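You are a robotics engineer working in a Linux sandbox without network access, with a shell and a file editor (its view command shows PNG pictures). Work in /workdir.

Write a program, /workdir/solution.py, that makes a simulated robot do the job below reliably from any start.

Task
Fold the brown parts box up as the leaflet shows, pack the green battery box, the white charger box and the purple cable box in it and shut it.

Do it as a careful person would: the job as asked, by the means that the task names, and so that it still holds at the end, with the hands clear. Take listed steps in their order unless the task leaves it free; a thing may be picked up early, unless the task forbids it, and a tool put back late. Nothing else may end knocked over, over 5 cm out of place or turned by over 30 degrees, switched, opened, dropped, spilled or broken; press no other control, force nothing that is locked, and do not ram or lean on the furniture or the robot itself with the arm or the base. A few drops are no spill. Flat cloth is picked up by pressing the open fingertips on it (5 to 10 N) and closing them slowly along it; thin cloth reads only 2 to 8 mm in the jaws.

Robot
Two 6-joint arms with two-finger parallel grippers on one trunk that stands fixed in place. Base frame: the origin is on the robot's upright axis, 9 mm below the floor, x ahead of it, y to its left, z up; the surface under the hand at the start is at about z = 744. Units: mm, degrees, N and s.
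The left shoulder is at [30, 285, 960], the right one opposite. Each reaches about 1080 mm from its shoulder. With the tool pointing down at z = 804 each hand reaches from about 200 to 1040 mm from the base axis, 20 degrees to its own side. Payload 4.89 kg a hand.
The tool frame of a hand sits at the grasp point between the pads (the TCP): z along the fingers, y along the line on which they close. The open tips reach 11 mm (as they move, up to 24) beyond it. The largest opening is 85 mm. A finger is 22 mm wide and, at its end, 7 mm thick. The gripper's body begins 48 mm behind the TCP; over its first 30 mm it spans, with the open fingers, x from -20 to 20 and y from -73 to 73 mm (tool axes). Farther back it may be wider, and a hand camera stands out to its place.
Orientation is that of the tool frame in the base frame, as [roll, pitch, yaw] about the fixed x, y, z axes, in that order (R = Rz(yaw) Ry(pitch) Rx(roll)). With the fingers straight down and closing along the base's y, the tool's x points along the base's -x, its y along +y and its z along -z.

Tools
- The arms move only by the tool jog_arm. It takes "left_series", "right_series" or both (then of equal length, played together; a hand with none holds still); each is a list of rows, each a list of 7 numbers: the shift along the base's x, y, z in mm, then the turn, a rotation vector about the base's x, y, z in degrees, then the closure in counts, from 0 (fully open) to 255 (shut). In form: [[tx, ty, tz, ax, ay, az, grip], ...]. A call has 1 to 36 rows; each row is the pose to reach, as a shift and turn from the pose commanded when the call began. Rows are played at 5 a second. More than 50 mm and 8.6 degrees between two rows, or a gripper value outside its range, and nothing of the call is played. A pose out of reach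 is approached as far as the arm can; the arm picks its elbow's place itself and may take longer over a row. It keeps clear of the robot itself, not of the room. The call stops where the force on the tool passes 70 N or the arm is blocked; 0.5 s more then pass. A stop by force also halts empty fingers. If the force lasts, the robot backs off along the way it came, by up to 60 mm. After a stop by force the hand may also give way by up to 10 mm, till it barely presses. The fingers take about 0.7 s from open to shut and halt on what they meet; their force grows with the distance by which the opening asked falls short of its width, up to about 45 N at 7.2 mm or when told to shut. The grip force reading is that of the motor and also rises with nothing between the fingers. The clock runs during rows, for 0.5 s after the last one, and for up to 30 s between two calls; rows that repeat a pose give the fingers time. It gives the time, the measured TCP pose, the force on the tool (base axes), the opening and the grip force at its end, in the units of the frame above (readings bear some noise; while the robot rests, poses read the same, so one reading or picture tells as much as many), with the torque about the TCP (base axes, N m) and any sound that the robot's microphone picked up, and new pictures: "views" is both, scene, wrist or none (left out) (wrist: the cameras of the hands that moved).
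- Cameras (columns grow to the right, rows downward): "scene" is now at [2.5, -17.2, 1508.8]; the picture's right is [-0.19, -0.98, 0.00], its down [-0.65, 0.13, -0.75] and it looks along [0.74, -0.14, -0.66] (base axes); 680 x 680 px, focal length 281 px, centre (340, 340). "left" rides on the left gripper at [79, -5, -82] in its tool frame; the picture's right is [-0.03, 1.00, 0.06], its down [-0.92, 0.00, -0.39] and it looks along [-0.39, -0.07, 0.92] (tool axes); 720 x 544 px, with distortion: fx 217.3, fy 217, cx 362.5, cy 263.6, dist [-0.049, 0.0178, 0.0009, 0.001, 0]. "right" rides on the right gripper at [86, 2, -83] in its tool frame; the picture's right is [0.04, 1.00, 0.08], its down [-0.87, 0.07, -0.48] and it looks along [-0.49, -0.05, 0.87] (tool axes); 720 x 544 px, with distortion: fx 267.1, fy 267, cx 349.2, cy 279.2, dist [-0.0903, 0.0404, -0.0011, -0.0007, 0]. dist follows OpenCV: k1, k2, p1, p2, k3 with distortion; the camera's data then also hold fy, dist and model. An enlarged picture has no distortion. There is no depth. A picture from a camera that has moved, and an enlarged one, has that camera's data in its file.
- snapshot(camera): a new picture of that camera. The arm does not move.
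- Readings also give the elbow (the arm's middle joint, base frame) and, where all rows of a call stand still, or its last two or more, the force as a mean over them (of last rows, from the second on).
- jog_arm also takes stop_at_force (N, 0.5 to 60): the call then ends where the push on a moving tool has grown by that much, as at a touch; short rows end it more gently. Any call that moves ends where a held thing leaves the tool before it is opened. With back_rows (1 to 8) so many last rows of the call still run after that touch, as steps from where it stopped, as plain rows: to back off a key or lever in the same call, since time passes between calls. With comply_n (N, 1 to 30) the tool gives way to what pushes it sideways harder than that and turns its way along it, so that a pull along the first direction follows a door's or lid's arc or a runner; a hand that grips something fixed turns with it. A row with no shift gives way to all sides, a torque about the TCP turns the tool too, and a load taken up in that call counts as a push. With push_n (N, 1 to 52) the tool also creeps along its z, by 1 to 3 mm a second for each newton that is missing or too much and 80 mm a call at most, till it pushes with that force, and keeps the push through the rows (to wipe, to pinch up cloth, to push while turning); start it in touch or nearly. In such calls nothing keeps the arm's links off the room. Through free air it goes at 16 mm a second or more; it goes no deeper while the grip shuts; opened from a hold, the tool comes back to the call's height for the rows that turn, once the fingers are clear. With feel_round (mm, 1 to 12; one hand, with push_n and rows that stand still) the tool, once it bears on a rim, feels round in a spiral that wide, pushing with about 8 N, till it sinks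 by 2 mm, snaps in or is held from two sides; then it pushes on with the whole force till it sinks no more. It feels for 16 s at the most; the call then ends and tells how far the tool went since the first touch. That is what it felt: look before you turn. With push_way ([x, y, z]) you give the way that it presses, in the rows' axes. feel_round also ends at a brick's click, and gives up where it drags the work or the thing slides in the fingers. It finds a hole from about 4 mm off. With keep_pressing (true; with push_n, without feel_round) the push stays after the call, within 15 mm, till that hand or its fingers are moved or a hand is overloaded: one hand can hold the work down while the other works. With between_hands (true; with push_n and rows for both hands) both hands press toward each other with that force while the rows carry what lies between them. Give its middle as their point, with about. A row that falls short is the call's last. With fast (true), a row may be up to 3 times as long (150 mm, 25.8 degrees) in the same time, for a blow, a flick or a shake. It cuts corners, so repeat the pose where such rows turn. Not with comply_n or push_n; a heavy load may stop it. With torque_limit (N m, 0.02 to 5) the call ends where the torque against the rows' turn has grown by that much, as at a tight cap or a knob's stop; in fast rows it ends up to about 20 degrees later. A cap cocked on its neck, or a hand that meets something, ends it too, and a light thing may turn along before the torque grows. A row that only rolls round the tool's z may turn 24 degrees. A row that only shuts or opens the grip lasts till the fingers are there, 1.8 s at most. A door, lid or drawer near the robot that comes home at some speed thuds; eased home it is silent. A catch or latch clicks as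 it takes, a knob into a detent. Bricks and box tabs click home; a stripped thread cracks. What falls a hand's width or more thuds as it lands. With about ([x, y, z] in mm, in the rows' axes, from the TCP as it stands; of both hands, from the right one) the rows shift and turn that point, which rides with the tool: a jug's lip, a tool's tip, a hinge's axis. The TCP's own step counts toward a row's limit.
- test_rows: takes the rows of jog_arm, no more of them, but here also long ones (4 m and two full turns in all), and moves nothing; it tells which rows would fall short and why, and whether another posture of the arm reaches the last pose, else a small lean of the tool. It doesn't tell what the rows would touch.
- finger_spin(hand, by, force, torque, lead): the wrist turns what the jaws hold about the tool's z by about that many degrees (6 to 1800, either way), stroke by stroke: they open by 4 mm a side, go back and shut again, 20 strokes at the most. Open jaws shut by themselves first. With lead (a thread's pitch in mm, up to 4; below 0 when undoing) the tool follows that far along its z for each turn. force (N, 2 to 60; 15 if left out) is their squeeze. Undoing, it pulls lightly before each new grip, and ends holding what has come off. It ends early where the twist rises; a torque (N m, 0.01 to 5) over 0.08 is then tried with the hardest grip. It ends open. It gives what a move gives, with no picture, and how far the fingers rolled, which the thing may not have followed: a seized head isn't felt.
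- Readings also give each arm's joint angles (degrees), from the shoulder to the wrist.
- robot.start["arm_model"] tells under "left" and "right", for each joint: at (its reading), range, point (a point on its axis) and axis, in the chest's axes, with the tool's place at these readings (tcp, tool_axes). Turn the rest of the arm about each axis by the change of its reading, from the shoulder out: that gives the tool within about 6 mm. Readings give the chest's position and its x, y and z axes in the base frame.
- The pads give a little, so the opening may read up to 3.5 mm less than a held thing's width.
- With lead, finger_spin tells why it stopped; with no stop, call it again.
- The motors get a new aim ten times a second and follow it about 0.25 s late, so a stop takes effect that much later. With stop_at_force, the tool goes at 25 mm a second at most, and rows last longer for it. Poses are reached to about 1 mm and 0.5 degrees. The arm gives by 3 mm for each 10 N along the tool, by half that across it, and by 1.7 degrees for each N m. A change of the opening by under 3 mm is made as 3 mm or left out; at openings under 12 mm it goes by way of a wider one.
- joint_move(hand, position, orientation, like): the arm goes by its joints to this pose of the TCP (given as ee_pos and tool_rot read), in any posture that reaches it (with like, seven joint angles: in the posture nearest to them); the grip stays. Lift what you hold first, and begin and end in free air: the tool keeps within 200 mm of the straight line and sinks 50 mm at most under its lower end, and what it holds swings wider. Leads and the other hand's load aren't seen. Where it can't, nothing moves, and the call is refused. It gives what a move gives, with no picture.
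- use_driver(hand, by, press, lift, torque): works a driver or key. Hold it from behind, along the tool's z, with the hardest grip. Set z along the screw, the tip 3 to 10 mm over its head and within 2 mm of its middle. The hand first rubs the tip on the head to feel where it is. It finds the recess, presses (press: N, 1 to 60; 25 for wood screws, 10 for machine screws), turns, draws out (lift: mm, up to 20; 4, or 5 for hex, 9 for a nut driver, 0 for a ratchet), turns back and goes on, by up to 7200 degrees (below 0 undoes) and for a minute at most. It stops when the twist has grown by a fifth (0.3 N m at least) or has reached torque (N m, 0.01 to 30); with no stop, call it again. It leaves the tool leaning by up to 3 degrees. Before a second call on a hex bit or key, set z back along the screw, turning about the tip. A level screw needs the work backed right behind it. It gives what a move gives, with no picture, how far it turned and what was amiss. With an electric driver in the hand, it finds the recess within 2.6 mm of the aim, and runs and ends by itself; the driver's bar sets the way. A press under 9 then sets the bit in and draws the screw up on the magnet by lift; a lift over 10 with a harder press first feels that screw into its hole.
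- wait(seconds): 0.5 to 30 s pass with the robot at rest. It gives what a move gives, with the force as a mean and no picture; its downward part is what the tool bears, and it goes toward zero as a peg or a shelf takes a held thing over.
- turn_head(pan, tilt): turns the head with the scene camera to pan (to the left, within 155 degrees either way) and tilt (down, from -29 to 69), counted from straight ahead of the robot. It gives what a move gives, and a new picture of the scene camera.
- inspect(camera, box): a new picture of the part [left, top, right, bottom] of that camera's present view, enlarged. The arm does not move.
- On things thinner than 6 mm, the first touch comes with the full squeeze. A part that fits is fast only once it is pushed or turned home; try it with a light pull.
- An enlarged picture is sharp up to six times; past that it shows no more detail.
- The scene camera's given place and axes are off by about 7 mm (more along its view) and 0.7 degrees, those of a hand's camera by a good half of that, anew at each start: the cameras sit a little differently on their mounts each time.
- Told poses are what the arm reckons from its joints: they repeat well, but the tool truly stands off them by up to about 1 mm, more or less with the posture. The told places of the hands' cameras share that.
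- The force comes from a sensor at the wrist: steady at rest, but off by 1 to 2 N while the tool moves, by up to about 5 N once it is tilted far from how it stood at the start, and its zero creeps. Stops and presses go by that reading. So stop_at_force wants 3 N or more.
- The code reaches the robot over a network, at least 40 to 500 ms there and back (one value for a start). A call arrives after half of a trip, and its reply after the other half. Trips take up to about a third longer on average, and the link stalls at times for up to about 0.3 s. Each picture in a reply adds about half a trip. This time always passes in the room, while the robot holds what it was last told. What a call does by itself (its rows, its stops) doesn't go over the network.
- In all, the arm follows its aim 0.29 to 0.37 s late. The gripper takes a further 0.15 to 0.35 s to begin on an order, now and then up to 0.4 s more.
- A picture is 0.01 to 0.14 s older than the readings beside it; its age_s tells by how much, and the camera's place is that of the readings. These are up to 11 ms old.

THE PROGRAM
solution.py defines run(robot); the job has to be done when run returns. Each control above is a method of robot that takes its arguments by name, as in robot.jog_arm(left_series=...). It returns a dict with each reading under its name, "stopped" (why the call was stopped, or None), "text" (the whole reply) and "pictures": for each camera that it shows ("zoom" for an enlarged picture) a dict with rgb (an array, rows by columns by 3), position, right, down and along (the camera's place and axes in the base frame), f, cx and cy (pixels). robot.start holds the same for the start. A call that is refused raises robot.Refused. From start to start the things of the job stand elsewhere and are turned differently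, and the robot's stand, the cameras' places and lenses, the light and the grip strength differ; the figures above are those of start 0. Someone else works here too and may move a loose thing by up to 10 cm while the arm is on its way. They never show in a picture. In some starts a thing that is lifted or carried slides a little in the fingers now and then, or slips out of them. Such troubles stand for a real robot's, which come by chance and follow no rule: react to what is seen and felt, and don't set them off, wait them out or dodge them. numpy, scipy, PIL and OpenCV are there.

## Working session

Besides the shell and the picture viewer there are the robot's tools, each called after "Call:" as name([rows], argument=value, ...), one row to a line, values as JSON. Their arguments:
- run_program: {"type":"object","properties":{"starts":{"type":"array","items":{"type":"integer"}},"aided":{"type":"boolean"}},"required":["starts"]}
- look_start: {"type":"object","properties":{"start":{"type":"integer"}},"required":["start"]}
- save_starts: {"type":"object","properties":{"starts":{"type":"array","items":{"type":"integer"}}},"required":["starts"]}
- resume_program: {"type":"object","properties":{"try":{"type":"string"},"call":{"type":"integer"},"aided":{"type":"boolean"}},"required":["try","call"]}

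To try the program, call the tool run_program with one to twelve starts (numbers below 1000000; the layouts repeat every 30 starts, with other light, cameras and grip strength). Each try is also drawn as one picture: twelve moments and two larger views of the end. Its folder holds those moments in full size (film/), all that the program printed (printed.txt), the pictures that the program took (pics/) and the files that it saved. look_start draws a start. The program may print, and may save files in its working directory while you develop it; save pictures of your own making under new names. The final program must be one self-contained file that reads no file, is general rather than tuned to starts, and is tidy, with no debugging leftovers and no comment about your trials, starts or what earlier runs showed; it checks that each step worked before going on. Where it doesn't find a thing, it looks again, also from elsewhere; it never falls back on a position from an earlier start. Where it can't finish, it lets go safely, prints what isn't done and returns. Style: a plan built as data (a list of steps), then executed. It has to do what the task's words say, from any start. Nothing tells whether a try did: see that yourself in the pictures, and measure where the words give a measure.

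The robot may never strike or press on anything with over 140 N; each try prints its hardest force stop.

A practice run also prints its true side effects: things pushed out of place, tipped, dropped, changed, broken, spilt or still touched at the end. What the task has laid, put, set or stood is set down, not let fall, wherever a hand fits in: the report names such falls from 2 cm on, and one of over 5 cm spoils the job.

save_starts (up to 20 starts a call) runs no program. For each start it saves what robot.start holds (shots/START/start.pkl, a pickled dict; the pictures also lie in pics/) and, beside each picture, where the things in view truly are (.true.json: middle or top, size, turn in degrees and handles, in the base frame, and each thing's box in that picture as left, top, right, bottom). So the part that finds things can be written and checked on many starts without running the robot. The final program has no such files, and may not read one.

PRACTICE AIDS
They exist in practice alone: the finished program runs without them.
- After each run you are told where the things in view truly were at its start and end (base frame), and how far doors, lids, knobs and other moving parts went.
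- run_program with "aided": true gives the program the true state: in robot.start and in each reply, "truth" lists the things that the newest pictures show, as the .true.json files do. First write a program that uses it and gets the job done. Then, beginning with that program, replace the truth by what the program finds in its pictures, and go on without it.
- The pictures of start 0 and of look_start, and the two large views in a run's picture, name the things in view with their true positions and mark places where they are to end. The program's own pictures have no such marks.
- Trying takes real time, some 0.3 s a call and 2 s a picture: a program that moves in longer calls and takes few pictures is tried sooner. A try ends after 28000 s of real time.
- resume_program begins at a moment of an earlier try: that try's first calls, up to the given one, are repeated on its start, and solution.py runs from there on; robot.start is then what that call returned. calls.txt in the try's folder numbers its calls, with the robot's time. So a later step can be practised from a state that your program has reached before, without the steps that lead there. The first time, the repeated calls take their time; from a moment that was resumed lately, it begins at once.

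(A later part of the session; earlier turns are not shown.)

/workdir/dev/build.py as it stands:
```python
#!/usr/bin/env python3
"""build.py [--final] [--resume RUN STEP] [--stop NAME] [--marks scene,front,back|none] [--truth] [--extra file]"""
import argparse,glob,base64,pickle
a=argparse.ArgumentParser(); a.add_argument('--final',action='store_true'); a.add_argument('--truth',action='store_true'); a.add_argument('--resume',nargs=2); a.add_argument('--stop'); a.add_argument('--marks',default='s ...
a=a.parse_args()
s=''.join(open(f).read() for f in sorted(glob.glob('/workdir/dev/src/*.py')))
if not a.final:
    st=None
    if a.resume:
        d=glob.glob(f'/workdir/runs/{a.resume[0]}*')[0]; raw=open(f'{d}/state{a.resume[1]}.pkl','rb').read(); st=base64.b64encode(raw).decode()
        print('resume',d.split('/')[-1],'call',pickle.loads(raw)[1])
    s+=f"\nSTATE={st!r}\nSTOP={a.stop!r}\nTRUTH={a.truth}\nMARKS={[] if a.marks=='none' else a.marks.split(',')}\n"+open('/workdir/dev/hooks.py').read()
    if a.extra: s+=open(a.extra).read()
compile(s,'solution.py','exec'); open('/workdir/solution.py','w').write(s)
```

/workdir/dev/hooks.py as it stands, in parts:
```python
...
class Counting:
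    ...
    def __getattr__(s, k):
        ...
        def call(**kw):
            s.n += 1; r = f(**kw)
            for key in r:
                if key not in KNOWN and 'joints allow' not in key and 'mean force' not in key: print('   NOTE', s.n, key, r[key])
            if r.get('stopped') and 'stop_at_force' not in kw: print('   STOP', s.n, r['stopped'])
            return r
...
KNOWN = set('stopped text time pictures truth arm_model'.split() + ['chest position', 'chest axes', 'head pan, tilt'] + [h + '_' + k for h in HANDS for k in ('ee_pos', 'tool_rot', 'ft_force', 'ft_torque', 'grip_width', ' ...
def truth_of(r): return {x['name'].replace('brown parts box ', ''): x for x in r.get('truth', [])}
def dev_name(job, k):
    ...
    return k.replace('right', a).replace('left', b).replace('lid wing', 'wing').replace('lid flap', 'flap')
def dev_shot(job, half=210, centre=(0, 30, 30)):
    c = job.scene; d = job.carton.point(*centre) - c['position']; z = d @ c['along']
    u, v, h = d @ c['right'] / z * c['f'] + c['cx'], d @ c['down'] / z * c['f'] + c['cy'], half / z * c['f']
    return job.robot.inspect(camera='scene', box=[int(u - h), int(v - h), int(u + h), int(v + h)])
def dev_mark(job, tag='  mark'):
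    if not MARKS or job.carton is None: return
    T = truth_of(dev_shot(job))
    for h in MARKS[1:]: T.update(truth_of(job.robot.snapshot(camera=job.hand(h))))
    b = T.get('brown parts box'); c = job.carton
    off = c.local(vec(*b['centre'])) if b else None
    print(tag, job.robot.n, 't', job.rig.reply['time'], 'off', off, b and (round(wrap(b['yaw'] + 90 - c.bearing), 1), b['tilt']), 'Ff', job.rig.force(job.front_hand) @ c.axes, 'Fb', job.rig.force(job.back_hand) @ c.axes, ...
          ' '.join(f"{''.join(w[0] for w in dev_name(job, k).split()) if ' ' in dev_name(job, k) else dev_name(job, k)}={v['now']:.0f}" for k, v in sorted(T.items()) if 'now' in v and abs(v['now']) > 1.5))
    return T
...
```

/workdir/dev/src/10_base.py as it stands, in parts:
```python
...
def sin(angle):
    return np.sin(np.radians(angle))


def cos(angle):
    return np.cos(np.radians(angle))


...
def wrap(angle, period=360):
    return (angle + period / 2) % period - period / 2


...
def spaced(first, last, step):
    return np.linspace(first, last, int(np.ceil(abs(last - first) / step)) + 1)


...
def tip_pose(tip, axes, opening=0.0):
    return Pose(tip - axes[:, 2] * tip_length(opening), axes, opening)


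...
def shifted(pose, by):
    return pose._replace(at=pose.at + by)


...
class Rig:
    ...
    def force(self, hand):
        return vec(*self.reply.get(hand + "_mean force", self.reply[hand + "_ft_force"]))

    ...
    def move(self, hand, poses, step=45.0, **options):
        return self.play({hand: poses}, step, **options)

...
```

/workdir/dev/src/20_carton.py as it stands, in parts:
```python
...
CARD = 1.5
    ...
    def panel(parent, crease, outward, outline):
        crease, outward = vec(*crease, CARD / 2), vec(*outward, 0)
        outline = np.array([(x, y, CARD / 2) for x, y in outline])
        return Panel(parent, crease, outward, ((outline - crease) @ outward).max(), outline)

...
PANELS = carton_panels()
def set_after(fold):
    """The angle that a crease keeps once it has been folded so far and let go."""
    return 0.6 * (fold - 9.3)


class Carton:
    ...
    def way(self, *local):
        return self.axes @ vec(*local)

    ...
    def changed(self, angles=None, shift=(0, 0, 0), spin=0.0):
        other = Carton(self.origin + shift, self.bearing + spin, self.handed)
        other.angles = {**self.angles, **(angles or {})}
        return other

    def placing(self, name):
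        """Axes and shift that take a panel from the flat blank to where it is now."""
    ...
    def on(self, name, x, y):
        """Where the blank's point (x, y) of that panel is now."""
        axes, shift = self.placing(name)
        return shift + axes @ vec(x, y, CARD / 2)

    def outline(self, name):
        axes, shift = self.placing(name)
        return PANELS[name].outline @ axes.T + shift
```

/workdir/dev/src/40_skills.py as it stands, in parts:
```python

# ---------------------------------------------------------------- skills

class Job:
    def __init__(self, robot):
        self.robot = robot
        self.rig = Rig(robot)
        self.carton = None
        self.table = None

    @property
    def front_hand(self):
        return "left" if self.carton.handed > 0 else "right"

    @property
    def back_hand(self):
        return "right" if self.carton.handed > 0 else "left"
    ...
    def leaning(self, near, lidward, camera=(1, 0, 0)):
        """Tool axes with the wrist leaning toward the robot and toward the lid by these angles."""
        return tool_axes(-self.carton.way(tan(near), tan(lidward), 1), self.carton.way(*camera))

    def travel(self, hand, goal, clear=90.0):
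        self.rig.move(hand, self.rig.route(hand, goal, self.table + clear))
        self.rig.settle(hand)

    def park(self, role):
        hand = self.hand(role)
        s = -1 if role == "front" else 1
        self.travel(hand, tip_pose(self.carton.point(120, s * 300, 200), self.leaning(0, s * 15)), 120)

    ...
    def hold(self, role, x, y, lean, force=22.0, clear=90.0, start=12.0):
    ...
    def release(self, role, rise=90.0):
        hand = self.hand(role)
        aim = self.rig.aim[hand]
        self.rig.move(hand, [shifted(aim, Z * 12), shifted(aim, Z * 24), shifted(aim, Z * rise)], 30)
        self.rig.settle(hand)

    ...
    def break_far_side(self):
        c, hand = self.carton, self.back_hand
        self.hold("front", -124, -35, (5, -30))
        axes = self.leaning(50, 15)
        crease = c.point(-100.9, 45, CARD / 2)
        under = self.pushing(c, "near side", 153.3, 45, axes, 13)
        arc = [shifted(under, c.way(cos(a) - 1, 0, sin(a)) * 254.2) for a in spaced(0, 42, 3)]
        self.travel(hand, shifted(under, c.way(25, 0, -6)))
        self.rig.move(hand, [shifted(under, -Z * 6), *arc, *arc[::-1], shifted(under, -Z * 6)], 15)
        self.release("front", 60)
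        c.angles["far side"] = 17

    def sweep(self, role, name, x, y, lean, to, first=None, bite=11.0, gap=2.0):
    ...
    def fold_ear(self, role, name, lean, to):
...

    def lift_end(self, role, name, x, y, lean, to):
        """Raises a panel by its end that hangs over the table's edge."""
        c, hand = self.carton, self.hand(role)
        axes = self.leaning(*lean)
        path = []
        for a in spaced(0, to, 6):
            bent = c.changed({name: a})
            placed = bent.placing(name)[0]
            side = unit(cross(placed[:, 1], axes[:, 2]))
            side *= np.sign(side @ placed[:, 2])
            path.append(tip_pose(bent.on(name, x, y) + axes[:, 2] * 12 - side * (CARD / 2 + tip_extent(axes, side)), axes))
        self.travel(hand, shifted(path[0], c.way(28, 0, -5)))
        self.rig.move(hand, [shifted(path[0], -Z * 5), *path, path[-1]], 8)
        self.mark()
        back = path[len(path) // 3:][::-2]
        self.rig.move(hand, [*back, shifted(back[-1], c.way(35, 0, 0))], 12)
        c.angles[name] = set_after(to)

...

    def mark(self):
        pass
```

```bash
cd /workdir
python3 - <<'E'
import re
p='/workdir/dev/src/40_skills.py'; s=open(p).read()
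s=s.replace('''# ---------------------------------------------------------------- skills
''','''# ---------------------------------------------------------------- skills

# Edges of the shut fingers, from the fingertips, in the tool's axes.
FINGER_POINTS = np.array([(sx * x, sy * y, -back) for x, y, first in ((11, 7, 0), (7.5, 12, 7))
                          for back in np.arange(first, 45, 0.5) for sx in (-1, 1) for sy in (-1, 1)])


def within(points, outline):
    """How far plane points lie inside a convex outline."""
    edges = np.roll(outline, -1, axis=0) - outline
    normals = np.column_stack([edges[:, 1], -edges[:, 0]]) / np.hypot(edges[:, 0], edges[:, 1])[:, None]
    normals *= np.sign(np.sum(normals * (outline.mean(0) - outline)[:, :2], axis=1))[:, None]
    return (points[..., :2] @ normals.T - np.sum(normals * outline[:, :2], axis=1)).min(-1)

''')
a=s.index('    def lift_end'); b=s.index('    def mark')
s=s[:a]+'''    def bearing_on(self, carton, name, x, y, axes):
        """Pose with the fingertips behind a panel's point (x, y) and the fingers touching the panel."""
        placed = carton.placing(name)[0]
        points = FINGER_POINTS @ axes.T @ placed
        under = within(points + (x, y, 0), PANELS[name].outline) > 0
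        return tip_pose(carton.on(name, x, y) - placed[:, 2] * (CARD / 2 + points[under, 2].max()), axes)

    def lift_end(self, role, name, creases, xs, y, lean, to):
        """Raises a panel by its end that hangs over the table's edge."""
        c, hand = self.carton, self.hand(role)
        axes = self.leaning(*lean)
        angles = spaced(0, to, 5)
        path = [self.bearing_on(c.changed(dict.fromkeys(creases, a / len(creases))), name,
                                np.interp(a, (25, 80), xs), y, axes) for a in angles]
        self.travel(hand, shifted(path[0], c.way(28, 0, -5)))
        self.rig.move(hand, [shifted(path[0], -Z * 5), *path, path[-1], path[-1]], 12)
        self.mark()
        kept = set_after(to / len(creases))
        back = [p for p, a in zip(path, angles) if a > kept * len(creases) - 14][::-2]
        self.rig.move(hand, [*back, shifted(back[-1], c.way(35 + xs[0] - xs[1], 0, 0))], 20)
        c.angles.update(dict.fromkeys(creases, kept))

    def roll_front_wall(self):
        c, hand = self.carton, self.front_hand
        wide = 39.0

        def jaws(angle, lean, depth, opening):
            """The outer pad lies against the front wall's upper edge, this far from its tip."""
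            axes = self.leaning(0, -lean)
            edge = c.changed({"front wall": angle}).on("front wall", 0, -131.7)
            return tip_pose(edge + axes[:, 2] * depth + c.way(0, cos(lean), sin(lean)) * (opening / 2 - 1), axes, opening)

        rise = [jaws(a, np.interp(a, (45, 90), (42, 32)), np.interp(a, (45, 80), (4, 10)), wide) for a in spaced(45, 90, 4)]
        self.travel(hand, shifted(rise[0], c.way(0, -45, 0)), 120)
        self.rig.move(hand, rise, 8)
        self.mark()
        self.rig.move(hand, [jaws(90, lean, np.interp(lean, (0, 32), (16, 10)), wide) for lean in spaced(32, 0, 4)])
        self.mark()
        self.rig.move(hand, [jaws(90, 0, 26, wide)], 4)
        self.mark()
        for opening, depth in ((30, 33), (21, 38), (13, 40)):
            self.rig.move(hand, [jaws(90, 0, depth, opening)], 3)
            self.mark()
        self.rig.move(hand, [jaws(90, 0, 40, 6.5)._replace(opening=0)] * 4, 3)
        self.mark()
        self.rig.move(hand, [jaws(90, 0, 40, 6.5)._replace(opening=24)] * 4, 3)
        self.release("front")
        c.angles.update({"front wall": 90, "wall top": 90, "inner wall": 90, "near side": 90, "far side": 90,
                         "near front ear": 90, "far front ear": 90})

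'''+s[b:]
s=s.replace('''        self.hold("front", -124, -35, (5, -30))''','''        self.hold("front", -122, -20, (0, -30), 32)''')
s=s.replace('''[shifted(under, -Z * 6), *arc, *arc[::-1], shifted(under, -Z * 6)], 15)''','''[shifted(under, -Z * 6), *arc], 15)
        self.mark()
        self.rig.move(hand, [*arc[::-1], shifted(under, -Z * 6)], 15)''')
open(p,'w').write(s)
p='/workdir/dev/hooks.py'; s=open(p).read()
s=s.replace("and 'mean force' not in key:","and 'mean force' not in key and 'times; it' not in key:")
s=s.replace("def dev_shot(job, half=210, centre=(0, 30, 30))","def dev_shot(job, half=260, centre=(0, 70, 30))")
s=s.replace("'t', job.rig.reply['time'], 'off', off, b and (round(wrap(b['yaw'] + 90 - c.bearing), 1), b['tilt']), 'Ff', job.rig.force(job.front_hand) @ c.axes, 'Fb', job.rig.force(job.back_hand) @ c.axes, 'w', job.rig.opening(job.front_hand),","f\"t{job.rig.reply['time']:.0f}\", 'off', b and ints([*(off - (0, 0, .8)), wrap(b['yaw'] + 90 - c.bearing), b['tilt']]), 'Ff', ints(job.rig.force(job.front_hand) @ c.axes), 'Fb', ints(job.rig.force(job.back_hand) @ c.axes), f'w{job.rig.opening(job.front_hand):.1f}',")
s=s.replace("def truth_of","def ints(v): return ','.join(str(int(round(x))) for x in v)\ndef truth_of")
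open(p,'w').write(s)
E
cat > dev/src/50_plan.py <<'E'


# ---------------------------------------------------------------- the plan

LIDWARD = (0, 1, 0)
PLAN = [
    ("survey", lambda j: j.survey()),
    ("drag", lambda j: j.bring()),
    ("break far", lambda j: j.break_far_side()),
    ("hold", lambda j: (j.locate(), j.hold("front", 0, -35, (10, -30)))),
    ("near side", lambda j: j.sweep("back", "near side", 153.3, 45, (50, 15), 156, gap=None)),
    ("far side", lambda j: j.sweep("back", "far side", -153.3, 50, (0, 28), 156)),
    ("swap", lambda j: (j.release("front"), j.park("front"), j.hold("back", 0, 20, (10, 35, LIDWARD)), j.locate())),
    ("near front ear", lambda j: j.fold_ear("front", "near front ear", (0, -15), 140)),
    ("far front ear", lambda j: (j.fold_ear("front", "far front ear", (10, -15), 140), j.park("front"))),
    ("crease", lambda j: (j.hold("back", -10, -102, (10, 38, LIDWARD), 26, 15),
                          j.lift_end("front", "inner wall", ("wall top", "inner wall"), (90, 70), -174, (45, -30), 122))),
    ("lift front", lambda j: (j.hold("back", 0, 5, (10, 38, LIDWARD), 26, 15),
                              j.lift_end("front", "front wall", ("front wall",), (94, 78), -120, (45, -30), 94))),
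    ("roll", lambda j: (j.locate(), j.roll_front_wall())),
]
E
dev/build.py --truth --resume 012 1
```

```text
resume 012_start0 call 20
```

Call:
resume_program(try="012_start0", call=20, aided=true)

```text
start 0: the program ran to its end; ended at 190 s after 69 calls; force stops 1, the hardest at 76 N; side effects: order is still touched; order roll is still touched; order inner is still touched; picture: runs/013_start0/film.png
truly, at the start (base frame, mm): brown parts box middle [780.0, -43.0, 745.0], turned -168.0 degrees; green battery box middle [773.0, -473.0, 753.0], turned 139.0 degrees; brown parts box inside top [780.0, -44.0, 746.0], turned -168.0 degrees; white charger box middle [879.0, 243.0, 756.0], turned -28.0 degrees; purple cable box middle [957.0, -370.0, 754.0], turned 86.0 degrees; brown parts box right front ear middle [634.0, 35.0, 745.0], turned to -0.0 degrees (shut 90.0, open 0.0); brown parts box inner wall middle [746.0, 116.0, 745.0], turned to -0.0 degrees (shut 90.0, open 0.0); brown parts box wall top middle [752.0, 89.0, 745.0], turned to -0.0 degrees (shut 90.0, open 0.0); brown parts box right lid wing middle [708.0, -274.0, 745.0], turned to 0.0 degrees (shut 90.0, open 0.0); brown parts box front wall middle [758.0, 61.0, 745.0], turned to -0.0 degrees (shut 90.0, open 0.0); brown parts box right side middle [655.0, -69.0, 745.0], turned to 0.0 degrees (shut 90.0, open 0.0); brown parts box lid flap middle [843.0, -342.0, 745.0], turned to 0.0 degrees (shut 90.0, open 0.0); brown parts box right back ear middle [677.0, -172.0, 745.0], turned to 0.0 degrees (shut 90.0, open 0.0); brown parts box lid middle [823.0, -246.0, 745.0], turned to 0.0 degrees (shut 90.0, open 0.0)
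truly, at the end (base frame, mm): brown parts box middle [686.0, 16.0, 745.0], turned -176.0 degrees; green battery box middle [773.0, -473.0, 753.0], turned 139.0 degrees; brown parts box inside top [686.0, 15.0, 746.0], turned -176.0 degrees; white charger box middle [879.0, 243.0, 756.0], turned -28.0 degrees; purple cable box middle [957.0, -370.0, 754.0], turned 86.0 degrees; brown parts box inner wall middle [683.0, 63.0, 800.0], turned to 16.8 degrees (shut 90.0, open 0.0); brown parts box wall top middle [681.0, 91.0, 798.0], turned to 68.4 degrees (shut 90.0, open 0.0); brown parts box front wall middle [681.0, 95.0, 771.0], turned to 92.8 degrees (shut 90.0, open 0.0); brown parts box back wall middle [693.0, -89.0, 745.0], turned to 0.0 degrees (shut 90.0, open 0.0); brown parts box left front ear middle [761.0, 82.0, 773.0], turned to 123.7 degrees (shut 90.0, open 0.0); brown parts box right front ear middle [603.0, 72.0, 773.0], turned to 124.0 degrees (shut 90.0, open 0.0); brown parts box right side middle [583.0, 10.0, 771.0], turned to 85.3 degrees (shut 90.0, open 0.0); brown parts box left side middle [789.0, 23.0, 771.0], turned to 85.3 degrees (shut 90.0, open 0.0); brown parts box right back ear middle [587.0, -95.0, 771.0], turned to -5.8 degrees (shut 90.0, open 0.0); brown parts box left back ear middle [801.0, -81.0, 770.0], turned to -10.5 degrees (shut 90.0, open 0.0); brown parts box lid middle [700.0, -191.0, 745.0], turned to -0.0 degrees (shut 90.0, open 0.0)
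truly, parts that move: brown parts box right front ear turns from 90 (shut) to 0 (open) degrees: -0 at the start, -18.5 to 138.1 on the way, 124 at the end; brown parts box inner wall turns from 90 (shut) to 0 (open) degrees: -0 at the start, -0 to 29.3 on the way, 16.8 at the end; brown parts box wall top turns from 90 (shut) to 0 (open) degrees: -0 at the start, -0 to 100.7 on the way, 68.4 at the end; brown parts box right lid wing turns from 90 (shut) to 0 (open) degrees: 0 at the start, 0 to 0.1 on the way, 0.1 at the end; brown parts box front wall turns from 90 (shut) to 0 (open) degrees: -0 at the start, -0 to 95.8 on the way, 92.8 at the end; brown parts box right side turns from 90 (shut) to 0 (open) degrees: 0 at the start, 0 to 146.4 on the way, 85.3 at the end; brown parts box lid flap turns from 90 (shut) to 0 (open) degrees: 0 at the start, 0 to 0 on the way, 0 at the end; brown parts box right back ear turns from 90 (shut) to 0 (open) degrees: 0 at the start, -18.5 to 0 on the way, -5.8 at the end
```

```bash
/workdir/dev/log
```

```text
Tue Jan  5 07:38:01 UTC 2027
runs/013_start0
  mark 26 t48 off -25,0,67,0,41 Ff 6,-1,29 Fb 0,0,-1 w0.0 bw=14 fs=41 ns=5
[2 break far] 29 t55 off 0,0,0,0,0 Ff -2,1,0 Fb 0,0,1 w0.0 fs=13
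[3 hold] 34 t62 off 0,0,0,0,0 Ff 2,0,20 Fb 0,0,0 w0.0 fs=13
  mark 36 t70 off 0,0,0,0,0 Ff 1,0,20 Fb 7,2,8 w0.0 fs=13 nbe=-18 nfe=-18 ns=146
[4 near side] 38 t73 off 0,0,0,0,0 Ff 1,1,20 Fb 0,1,0 w0.0 fs=13 nbe=-6 nfe=-6 ns=79
  mark 41 t84 off 0,0,0,0,0 Ff 1,0,20 Fb -9,0,6 w0.0 fbe=-28 ffe=-28 fs=150 nfe=-6 ns=79
[5 far side] 43 t88 off 0,0,0,0,0 Ff 1,1,20 Fb 0,0,0 w0.0 fbe=-11 ffe=-11 fs=81 nbe=-6 nfe=-6 ns=79
[6 swap] 50 t101 off 0,0,0,0,0 Ff -1,0,0 Fb 5,0,20 w0.0 fbe=-11 ffe=-11 fs=81 nbe=-6 nfe=-6 ns=79
  mark 53 t111 off -1,0,0,0,0 Ff -1,0,0 Fb 3,0,20 w0.0 fbe=-11 ffe=-11 fs=81 nbe=-6 nfe=138 ns=76
[7 near front ear] 55 t114 off -1,0,0,0,0 Ff -1,1,0 Fb 3,0,20 w0.0 fbe=-11 ffe=-11 fs=81 nbe=-6 nfe=79 ns=74
  mark 58 t123 off 0,2,0,1,0 Ff -1,0,1 Fb 5,4,22 w0.0 fbe=-11 ffe=135 fs=78 nbe=-6 nfe=74 ns=74
[8 far front ear] 61 t129 off 0,2,0,1,0 Ff -1,0,0 Fb 3,4,22 w0.0 fbe=-11 ffe=74 fs=76 nbe=-6 nfe=74 ns=74
  mark 67 t146 off -1,2,0,1,0 Ff -2,0,2 Fb 5,1,25 w0.0 iw=11 fbe=-11 ffe=74 fs=76 nbe=-6 nfe=74 ns=74 wt=101
[9 crease] 69 t150 off -1,2,0,1,0 Ff -2,2,1 Fb 4,1,24 w0.0 fbe=-11 ffe=74 fs=76 nbe=-6 nfe=74 ns=74 wt=53
  mark 75 t164 off -1,3,0,1,0 Ff -1,0,0 Fb 4,0,26 w0.0 fw=87 fbe=-11 ffe=98 fs=73 nbe=-6 nfe=99 ns=71 wt=48
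[10 lift front] 77 t168 off -1,3,0,1,0 Ff -2,2,1 Fb 4,0,26 w0.0 fw=44 fbe=-11 ffe=74 fs=73 nbe=-6 nfe=75 ns=71 wt=48
  mark 81 t178 off 0,0,0,0,0 Ff -2,-1,1 Fb 4,0,25 w38.8 fw=96 iw=3 fbe=-11 ffe=119 fs=78 nbe=-6 nfe=120 ns=77 wt=61
  mark 83 t182 off 0,0,0,0,0 Ff 8,9,34 Fb 1,-1,24 w41.6 fw=94 iw=28 fbe=-11 ffe=125 fs=83 nbe=-6 nfe=125 ns=83 wt=55
  mark 85 t184 off 0,0,0,0,0 Ff 11,4,51 Fb -1,-1,23 w43.0 fw=94 iw=27 fbe=-11 ffe=126 fs=84 nbe=-6 nfe=126 ns=84 wt=58
  mark 87 t187 off 0,0,0,0,0 Ff 14,7,68 Fb -2,-2,22 w32.9 fw=93 iw=29 fbe=-10 ffe=126 fs=85 nbe=-6 nfe=126 ns=85 wt=58
   NOTE 88 stops so far 1, the hardest at 76 N
   NOTE 88 stopped in row 2 (left hand) the force on the tool passed its limit at 76 N (the readings are from after the stop); the commanded pose is now the measured one
   STOP 88 stopped in row 2 (left hand): the force on the tool passed its limit at 76 N (the readings are from after the stop); the commanded pose is now the measured one
                               ~~~~~~~~~~~~~~~~~^^
  File "solution.py", line 552, in roll_front_wall
    self.rig.move(hand, [jaws(90, 0, depth, opening)], 3)
    ~~~~~~~~~~~~~^^^^^^^^^^^^^^^^^^^^^^^^^^^^^^^^^^^^^^^^
  File "solution.py", line 249, in move
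    return self.play({hand: poses}, step, **options)
           ~~~~~~~~~^^^^^^^^^^^^^^^^^^^^^^^^^^^^^^^^
  File "solution.py", line 240, in play
    raise Trouble(f"a move of the {' and '.join(rows)} hand fell short: {why}")
<run_path>.Trouble: a move of the left hand fell short: stopped in row 2 (left hand): the force on the tool passed its limit at 76 N (the readings are from after the stop); the commanded pose is now the measured one

9]
left joints allow a turn about the tool's z of: [190.0, -150.0]
chest position: [-0.4, -0.0, 960.0]
chest axes: [[1.0, 0.0, 0.0004], [0.0, 1.0, 0.0], [-0.0004, 0.0, 1.0]]
head pan, tilt: [-11.0, 41.5]
stops so far: 1, the hardest at 76 N
stopped in row 2 (left hand): the force on the tool passed its limit at 76 N (the readings are from after the stop); the commanded pose is now the measured one
FAIL 89 t189 off -1,1,0,0,0 Ff 2,-3,8 Fb 3,3,6 w20.6 fw=93 iw=17 fbe=-10 ffe=124 fs=85 nbe=-6 nfe=124 ns=85 wt=68
```

```bash
cd /workdir && ls dev dev/src runs && wc -l dev/src/* dev/hooks.py dev/build.py
```

```text
dev:
build.py
e1.py
e2.py
e3.py
e4.py
e5.py
e6.py
e7.py
e8.py
geom.py
hooks.py
leaf.png
log
m0.png
m1.png
m2.png
mont.py
outl.py
rect.npy
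src
summ.py
top.py
v.png
xlib.py

dev/src:
10_base.py
20_carton.py
40_skills.py
50_plan.py

runs:
003_start0
004_start0
005_start0
006_start0
007_start0
008_start0
009_start0
010_start0
011_start0
012_start0
013_start0
  267 dev/src/10_base.py
   93 dev/src/20_carton.py
  202 dev/src/40_skills.py
   21 dev/src/50_plan.py
   82 dev/hooks.py
   14 dev/build.py
  679 total
```

```bash
cd /workdir && cat dev/src/10_base.py dev/src/20_carton.py
```

```text
"""Fold a one-piece mailer box from its flat blank, pack three small boxes in it and shut it.

Lengths are in mm, angles in degrees and forces in N.
"""
from collections import namedtuple

import cv2
import numpy as np
from scipy import ndimage, optimize
from scipy.spatial.transform import Rotation

X, Y, Z = np.eye(3)
HANDS = ("left", "right")


class Trouble(Exception):
    """A step did not work."""


# ---------------------------------------------------------------- geometry

def vec(*parts):
    return np.array(parts, float)


def norm(v):
    return float(np.linalg.norm(v))


def unit(v):
    return np.asarray(v, float) / max(norm(v), 1e-9)


def sin(angle):
    return np.sin(np.radians(angle))


def cos(angle):
    return np.cos(np.radians(angle))


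def tan(angle):
    return np.tan(np.radians(angle))


def atan2(y, x):
    return np.degrees(np.arctan2(y, x))


def acos(c):
    return np.degrees(np.arccos(np.clip(c, -1, 1)))


def wrap(angle, period=360):
    return (angle + period / 2) % period - period / 2


def cross(a, b):
    return vec(a[1] * b[2] - a[2] * b[1], a[2] * b[0] - a[0] * b[2], a[0] * b[1] - a[1] * b[0])


def turn(axis, angle):
    return cv2.Rodrigues(unit(axis) * np.radians(angle))[0]


def turn_between(a, b):
    """Rotation vector that takes the axes a to the axes b."""
    return Rotation.from_matrix(b @ a.T).as_rotvec(degrees=True)


def heading(angle):
    return vec(cos(angle), sin(angle), 0)


def tool_axes(pointing, camera_side):
    """Axes of a tool whose fingers point one way, with its camera toward the other."""
    z = unit(pointing)
    x = unit(camera_side - z * (camera_side @ z))
    return np.column_stack([x, cross(z, x), z])


def spaced(first, last, step):
    return np.linspace(first, last, int(np.ceil(abs(last - first) / step)) + 1)


# ---------------------------------------------------------------- arms

Pose = namedtuple("Pose", "at axes opening")

PAD_HALF_WIDTH = 11.0
FINGER_THICKNESS = 7.0
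FULL_OPENING = 85.0


def tip_length(opening):
    """How far the fingertips reach beyond the TCP; they swing on links of 57.5 mm."""
    return np.sqrt(57.5 ** 2 - (opening / 2 - 5.7) ** 2) - 33.2


def tip_pose(tip, axes, opening=0.0):
    return Pose(tip - axes[:, 2] * tip_length(opening), axes, opening)


def tip_of(pose):
    return pose.at + pose.axes[:, 2] * tip_length(pose.opening)


def tip_extent(axes, way):
    """How far the shut fingertips stand out from their middle in that direction."""
    return PAD_HALF_WIDTH * abs(axes[:, 0] @ way) + FINGER_THICKNESS * abs(axes[:, 1] @ way)


def shifted(pose, by):
    return pose._replace(at=pose.at + by)


class Arm:
    """Closed-form kinematics of one arm; the right arm is solved as the left one's mirror image."""

    def __init__(self, hand, start):
        model = start["arm_model"][hand]
        self.mirror = vec(1, 1 if hand == "left" else -1, 1)
        points = np.array(model["point"]) * self.mirror
        tcp = np.array(model["tcp"]) * self.mirror
        across = unit(model["axis"][1]) * self.mirror
        flat = lambda v: norm(v - across * (v @ across))
        self.shoulder = points[0] + np.array(start["chest position"]) * self.mirror
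        self.base = self.shoulder * self.mirror
        self.upper, self.fore = flat(points[3] - points[1]), flat(points[4] - points[3])
        self.offset = abs((points[5] - points[0]) @ across)
        self.knuckle = abs((points[6] - points[5]) @ (unit(model["axis"][5]) * self.mirror))
        self.length = abs((tcp - points[5]) @ (unit(model["axis"][6]) * self.mirror))
        self.limits = np.delete(np.array(model["range"]), 2, axis=0)

    def wrist(self, at, pointing):
        """Wrist point, heading, sideways axis and knuckle direction, all mirrored."""
        centre = (at - self.length * pointing) * self.mirror
        out = centre - self.shoulder
        bearing = atan2(out[1], out[0]) + 90 - acos(self.offset / max(norm(out[:2]), self.offset))
        side = heading(bearing + 90)
        return centre, bearing, side, unit(cross(pointing * self.mirror, side))

    def solve(self, pose):
        """Joint angles, spare reach, and the arm's skeleton from the elbow to the wrist."""
        x, z = pose.axes[:, 0] * self.mirror, pose.axes[:, 2] * self.mirror
        centre, bearing, side, knuckle = self.wrist(pose.at, pose.axes[:, 2])
        ahead = heading(bearing)
        root = centre - self.knuckle * knuckle
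        out, up = (root - self.shoulder) @ ahead, root[2] - self.shoulder[2]
        span = np.hypot(out, up)
        elbow = acos((span ** 2 - self.upper ** 2 - self.fore ** 2) / (2 * self.upper * self.fore))
        lift = atan2(out, up) - atan2(self.fore * sin(elbow), self.upper + self.fore * cos(elbow))
        joints = vec(-bearing, lift, elbow, lift + elbow + atan2(knuckle[2], knuckle @ ahead),
                     acos(-z @ side), atan2(x @ cross(z, knuckle), -x @ knuckle))
        bend = self.shoulder + self.upper * (ahead * sin(lift) + Z * cos(lift))
        skeleton = np.array([bend, root + side * self.offset, root, centre]) * self.mirror
        return joints, self.upper + self.fore - span, skeleton

    def slack(self, pose):
        """Distance from the nearest limit of the arm; below zero the pose is out of reach."""
        joints, spare, _ = self.solve(pose)
        ends = np.delete(np.minimum(joints - self.limits[:, 0], self.limits[:, 1] - joints), 2)
        return min(spare - 8, 3 * (ends.min() - 5), 3 * (75 - abs(joints[4] - 90)))

    def glide(self, first, last, count):
        """Poses on a straight line, with the wrist rolling the way that its joint allows."""
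        rolls = self.solve(first)[0][5], self.solve(last)[0][5]
        poses = []
        for share in np.linspace(0, 1, count + 1)[1:]:
            at = first.at + (last.at - first.at) * share
            z = unit(first.axes[:, 2] * (1 - share) + last.axes[:, 2] * share)
            knuckle = self.wrist(at, z)[3]
            roll = rolls[0] + (rolls[1] - rolls[0]) * share
            x = (cross(z * self.mirror, knuckle) * sin(roll) - knuckle * cos(roll)) * self.mirror
            poses.append(Pose(at, tool_axes(z, x), last.opening))
        return poses


class Slipped(Trouble):
    """What a hand carried has left it."""


class Rig:
    """Moves the hands through absolute poses and keeps the newest readings."""

    def __init__(self, robot):
        self.robot = robot
        self.reply = robot.start
        self.arms = {hand: Arm(hand, robot.start) for hand in HANDS}
        self.aim = {hand: self.pose(hand) for hand in HANDS}
        self.carrying = None

    def pose(self, hand):
        axes = Rotation.from_euler("xyz", self.reply[hand + "_tool_rot"], degrees=True).as_matrix()
        return Pose(vec(*self.reply[hand + "_ee_pos"]), axes, min(self.opening(hand), FULL_OPENING))

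    def opening(self, hand):
        return float(self.reply[hand + "_grip_width"])

    def force(self, hand):
        return vec(*self.reply.get(hand + "_mean force", self.reply[hand + "_ft_force"]))

    def rest(self, seconds=0.5):
        self.reply = self.robot.wait(seconds=seconds)

    def rows(self, hand, poses, step):
        """The poses, filled in so that no row is longer than step or turns too far."""
        rows, last = [], self.aim[hand]
        for pose in poses:
            spin = turn_between(last.axes, pose.axes)
            count = int(np.ceil(max(norm(pose.at - last.at) / step, norm(spin) / 8, 1e-3)))
            for share in np.arange(1, count + 1) / count:
                rows.append(Pose(last.at + (pose.at - last.at) * share,
                                 turn(spin, norm(spin) * share) @ last.axes, pose.opening))
            last = pose
        return rows

    def play(self, paths, step=45.0, **options):
        """Runs the hands along their paths; true if a touch that was asked for ended the move."""
        rows = {hand: self.rows(hand, poses, step) for hand, poses in paths.items()}
        count = max(map(len, rows.values()))
        rows = {hand: r + r[-1:] * (count - len(r)) for hand, r in rows.items()}
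        for first in range(0, count, 36):
            series = {}
            for hand in rows:
                part, origin = rows[hand][first:first + 36], self.aim[hand]
                series[hand + "_series"] = [
                    [*(p.at - origin.at).tolist(), *turn_between(origin.axes, p.axes).tolist(),
                     int(round(255 * (1 - p.opening / FULL_OPENING)))] for p in part]
                self.aim[hand] = part[-1]
            self.reply = self.robot.jog_arm(**series, **options)
            why = self.reply["stopped"] or ("out of reach" if "out of reach" in self.reply["text"] else "")
            if not why:
                continue
            for hand in rows:
                self.aim[hand] = self.pose(hand)._replace(opening=self.aim[hand].opening)
            if "stop_at_force" in options and "force" in why:
                return True
            if "left the tool" not in why:
                raise Trouble(f"a move of the {' and '.join(rows)} hand fell short: {why}")
            if self.carrying in rows:
                raise Slipped("it slipped out of the fingers")
            done = min(np.argmin([norm(p.at - self.aim[hand].at) for p in r[first:first + 36]])
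                       for hand, r in rows.items())
            return self.play({hand: r[first + done:] for hand, r in rows.items()}, step, **options)
        return False

    def move(self, hand, poses, step=45.0, **options):
        return self.play({hand: poses}, step, **options)

    def settle(self, hand):
        """In free air the aim is where the hand stands, even after a stop has shifted it."""
        pose = self.pose(hand)
        if norm(pose.at - self.aim[hand].at) > 2.5 or norm(turn_between(pose.axes, self.aim[hand].axes)) > 1.5:
            self.rest()
            self.aim[hand] = self.pose(hand)._replace(opening=self.aim[hand].opening)

    def route(self, hand, goal, height):
        """Up to a height of the fingertips, across, and down to the goal."""
        start = self.aim[hand]
        up = shifted(start, Z * max(0, height - tip_of(start)[2]))
        over = shifted(goal, Z * max(0, height - tip_of(goal)[2]))
        arm = self.arms[hand]
        swing = acos(up.axes[:, 2] @ over.axes[:, 2])
        roll = abs(arm.solve(up)[0][5] - arm.solve(over)[0][5])
        spin = max(np.hypot(swing, roll), norm(turn_between(up.axes, over.axes)))
        return [up, *arm.glide(up, over, int(max(norm(over.at - up.at) / 44, spin / 7)) + 1), goal]


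# ---------------------------------------------------------------- the carton

# Carton frame: the origin lies under the middle of the floor panel, x points to the side that is
# nearer to the robot, y to the lid and z up. Outlines are those of the flat blank.
CARD = 1.5
Panel = namedtuple("Panel", "parent crease outward depth outline")


def both_halves(half):
    return half + [(-x, y) for x, y in reversed(half)]


def carton_panels():
    def panel(parent, crease, outward, outline):
        crease, outward = vec(*crease, CARD / 2), vec(*outward, 0)
        outline = np.array([(x, y, CARD / 2) for x, y in outline])
        return Panel(parent, crease, outward, ((outline - crease) @ outward).max(), outline)

    panels = {
        "floor": panel(None, (0, 0), (0, 1), both_halves([(100.9, -79.5), (100.9, 79.5)])),
        "front wall": panel("floor", (0, -79.5), (0, -1), both_halves([(101.8, -79.5), (101.8, -131.7)])),
        "wall top": panel("front wall", (0, -131.7), (0, -1), both_halves([(99.5, -131.7), (99.5, -136.3)])),
        "inner wall": panel("wall top", (0, -136.3), (0, -1), both_halves([(99.2, -136.3), (96.2, -186.2)])),
        "back wall": panel("floor", (0, 79.5), (0, 1), both_halves([(101.8, 79.5), (101.8, 131.6)])),
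        "lid": panel("back wall", (0, 131.6), (0, 1), both_halves([(97.5, 131.6), (97.5, 283.7)])),
        "flap": panel("lid", (0, 283.7), (0, 1), both_halves([(94, 283.7), (83, 328)])),
    }
    for name, s in (("near", 1), ("far", -1)):
        sided = lambda points: [(s * x, y) for x, y in points]
        panels[name + " side"] = panel("floor", (s * 100.9, 0), (s, 0), sided(
            [(100.9, -77.1), (153.3, -77.1), (153.3, 77.1), (100.9, 77.1)]))
        for end, e, tip in (("front", -1, 136.6), ("back", 1, 133.6)):
            panels[f"{name} {end} ear"] = panel(name + " side", (s * 100.9, e * 77.1), (0, e), sided(
                [(103, e * 77.1), (152.3, e * 77.1), (152.3, e * (tip - 19.7)), (142.4, e * tip), (103, e * tip)]))
        panels[name + " wing"] = panel("lid", (s * 97.5, 208), (s, 0), sided(
            [(97.5, 136.3), (107, 138.6), (116, 144.5), (125, 153.5), (134.5, 167.5), (143.3, 185),
             (143.3, 261), (97.5, 279)]))
    return panels


PANELS = carton_panels()


def set_after(fold):
    """The angle that a crease keeps once it has been folded so far and let go."""
    return 0.6 * (fold - 9.3)


class Carton:
    """Where the carton lies and how far each of its creases is folded."""

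    def __init__(self, origin, bearing, handed):
        self.origin, self.bearing, self.handed = np.array(origin, float), bearing, handed
        self.angles = dict.fromkeys(PANELS, 0.0)

    @property
    def axes(self):
        """Left-handed when the lid lies to the robot's left, so that one plan serves both ways round."""
        return np.column_stack([heading(self.bearing - 90 * self.handed), heading(self.bearing), Z])

    def point(self, *local):
        return self.origin + self.axes @ vec(*local)

    def way(self, *local):
        return self.axes @ vec(*local)

    def local(self, points):
        return (points - self.origin) @ self.axes

    def changed(self, angles=None, shift=(0, 0, 0), spin=0.0):
        other = Carton(self.origin + shift, self.bearing + spin, self.handed)
        other.angles = {**self.angles, **(angles or {})}
        return other

    def placing(self, name):
        """Axes and shift that take a panel from the flat blank to where it is now."""
        panel = PANELS[name]
        if panel.parent is None:
            return self.axes, self.origin
        axes, shift = self.placing(panel.parent)
        fold = turn(cross(panel.outward, Z), self.angles[name])
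        return axes @ fold, shift + axes @ (panel.crease - fold @ panel.crease)

    def on(self, name, x, y):
        """Where the blank's point (x, y) of that panel is now."""
        axes, shift = self.placing(name)
        return shift + axes @ vec(x, y, CARD / 2)

    def outline(self, name):
        axes, shift = self.placing(name)
        return PANELS[name].outline @ axes.T + shift
```

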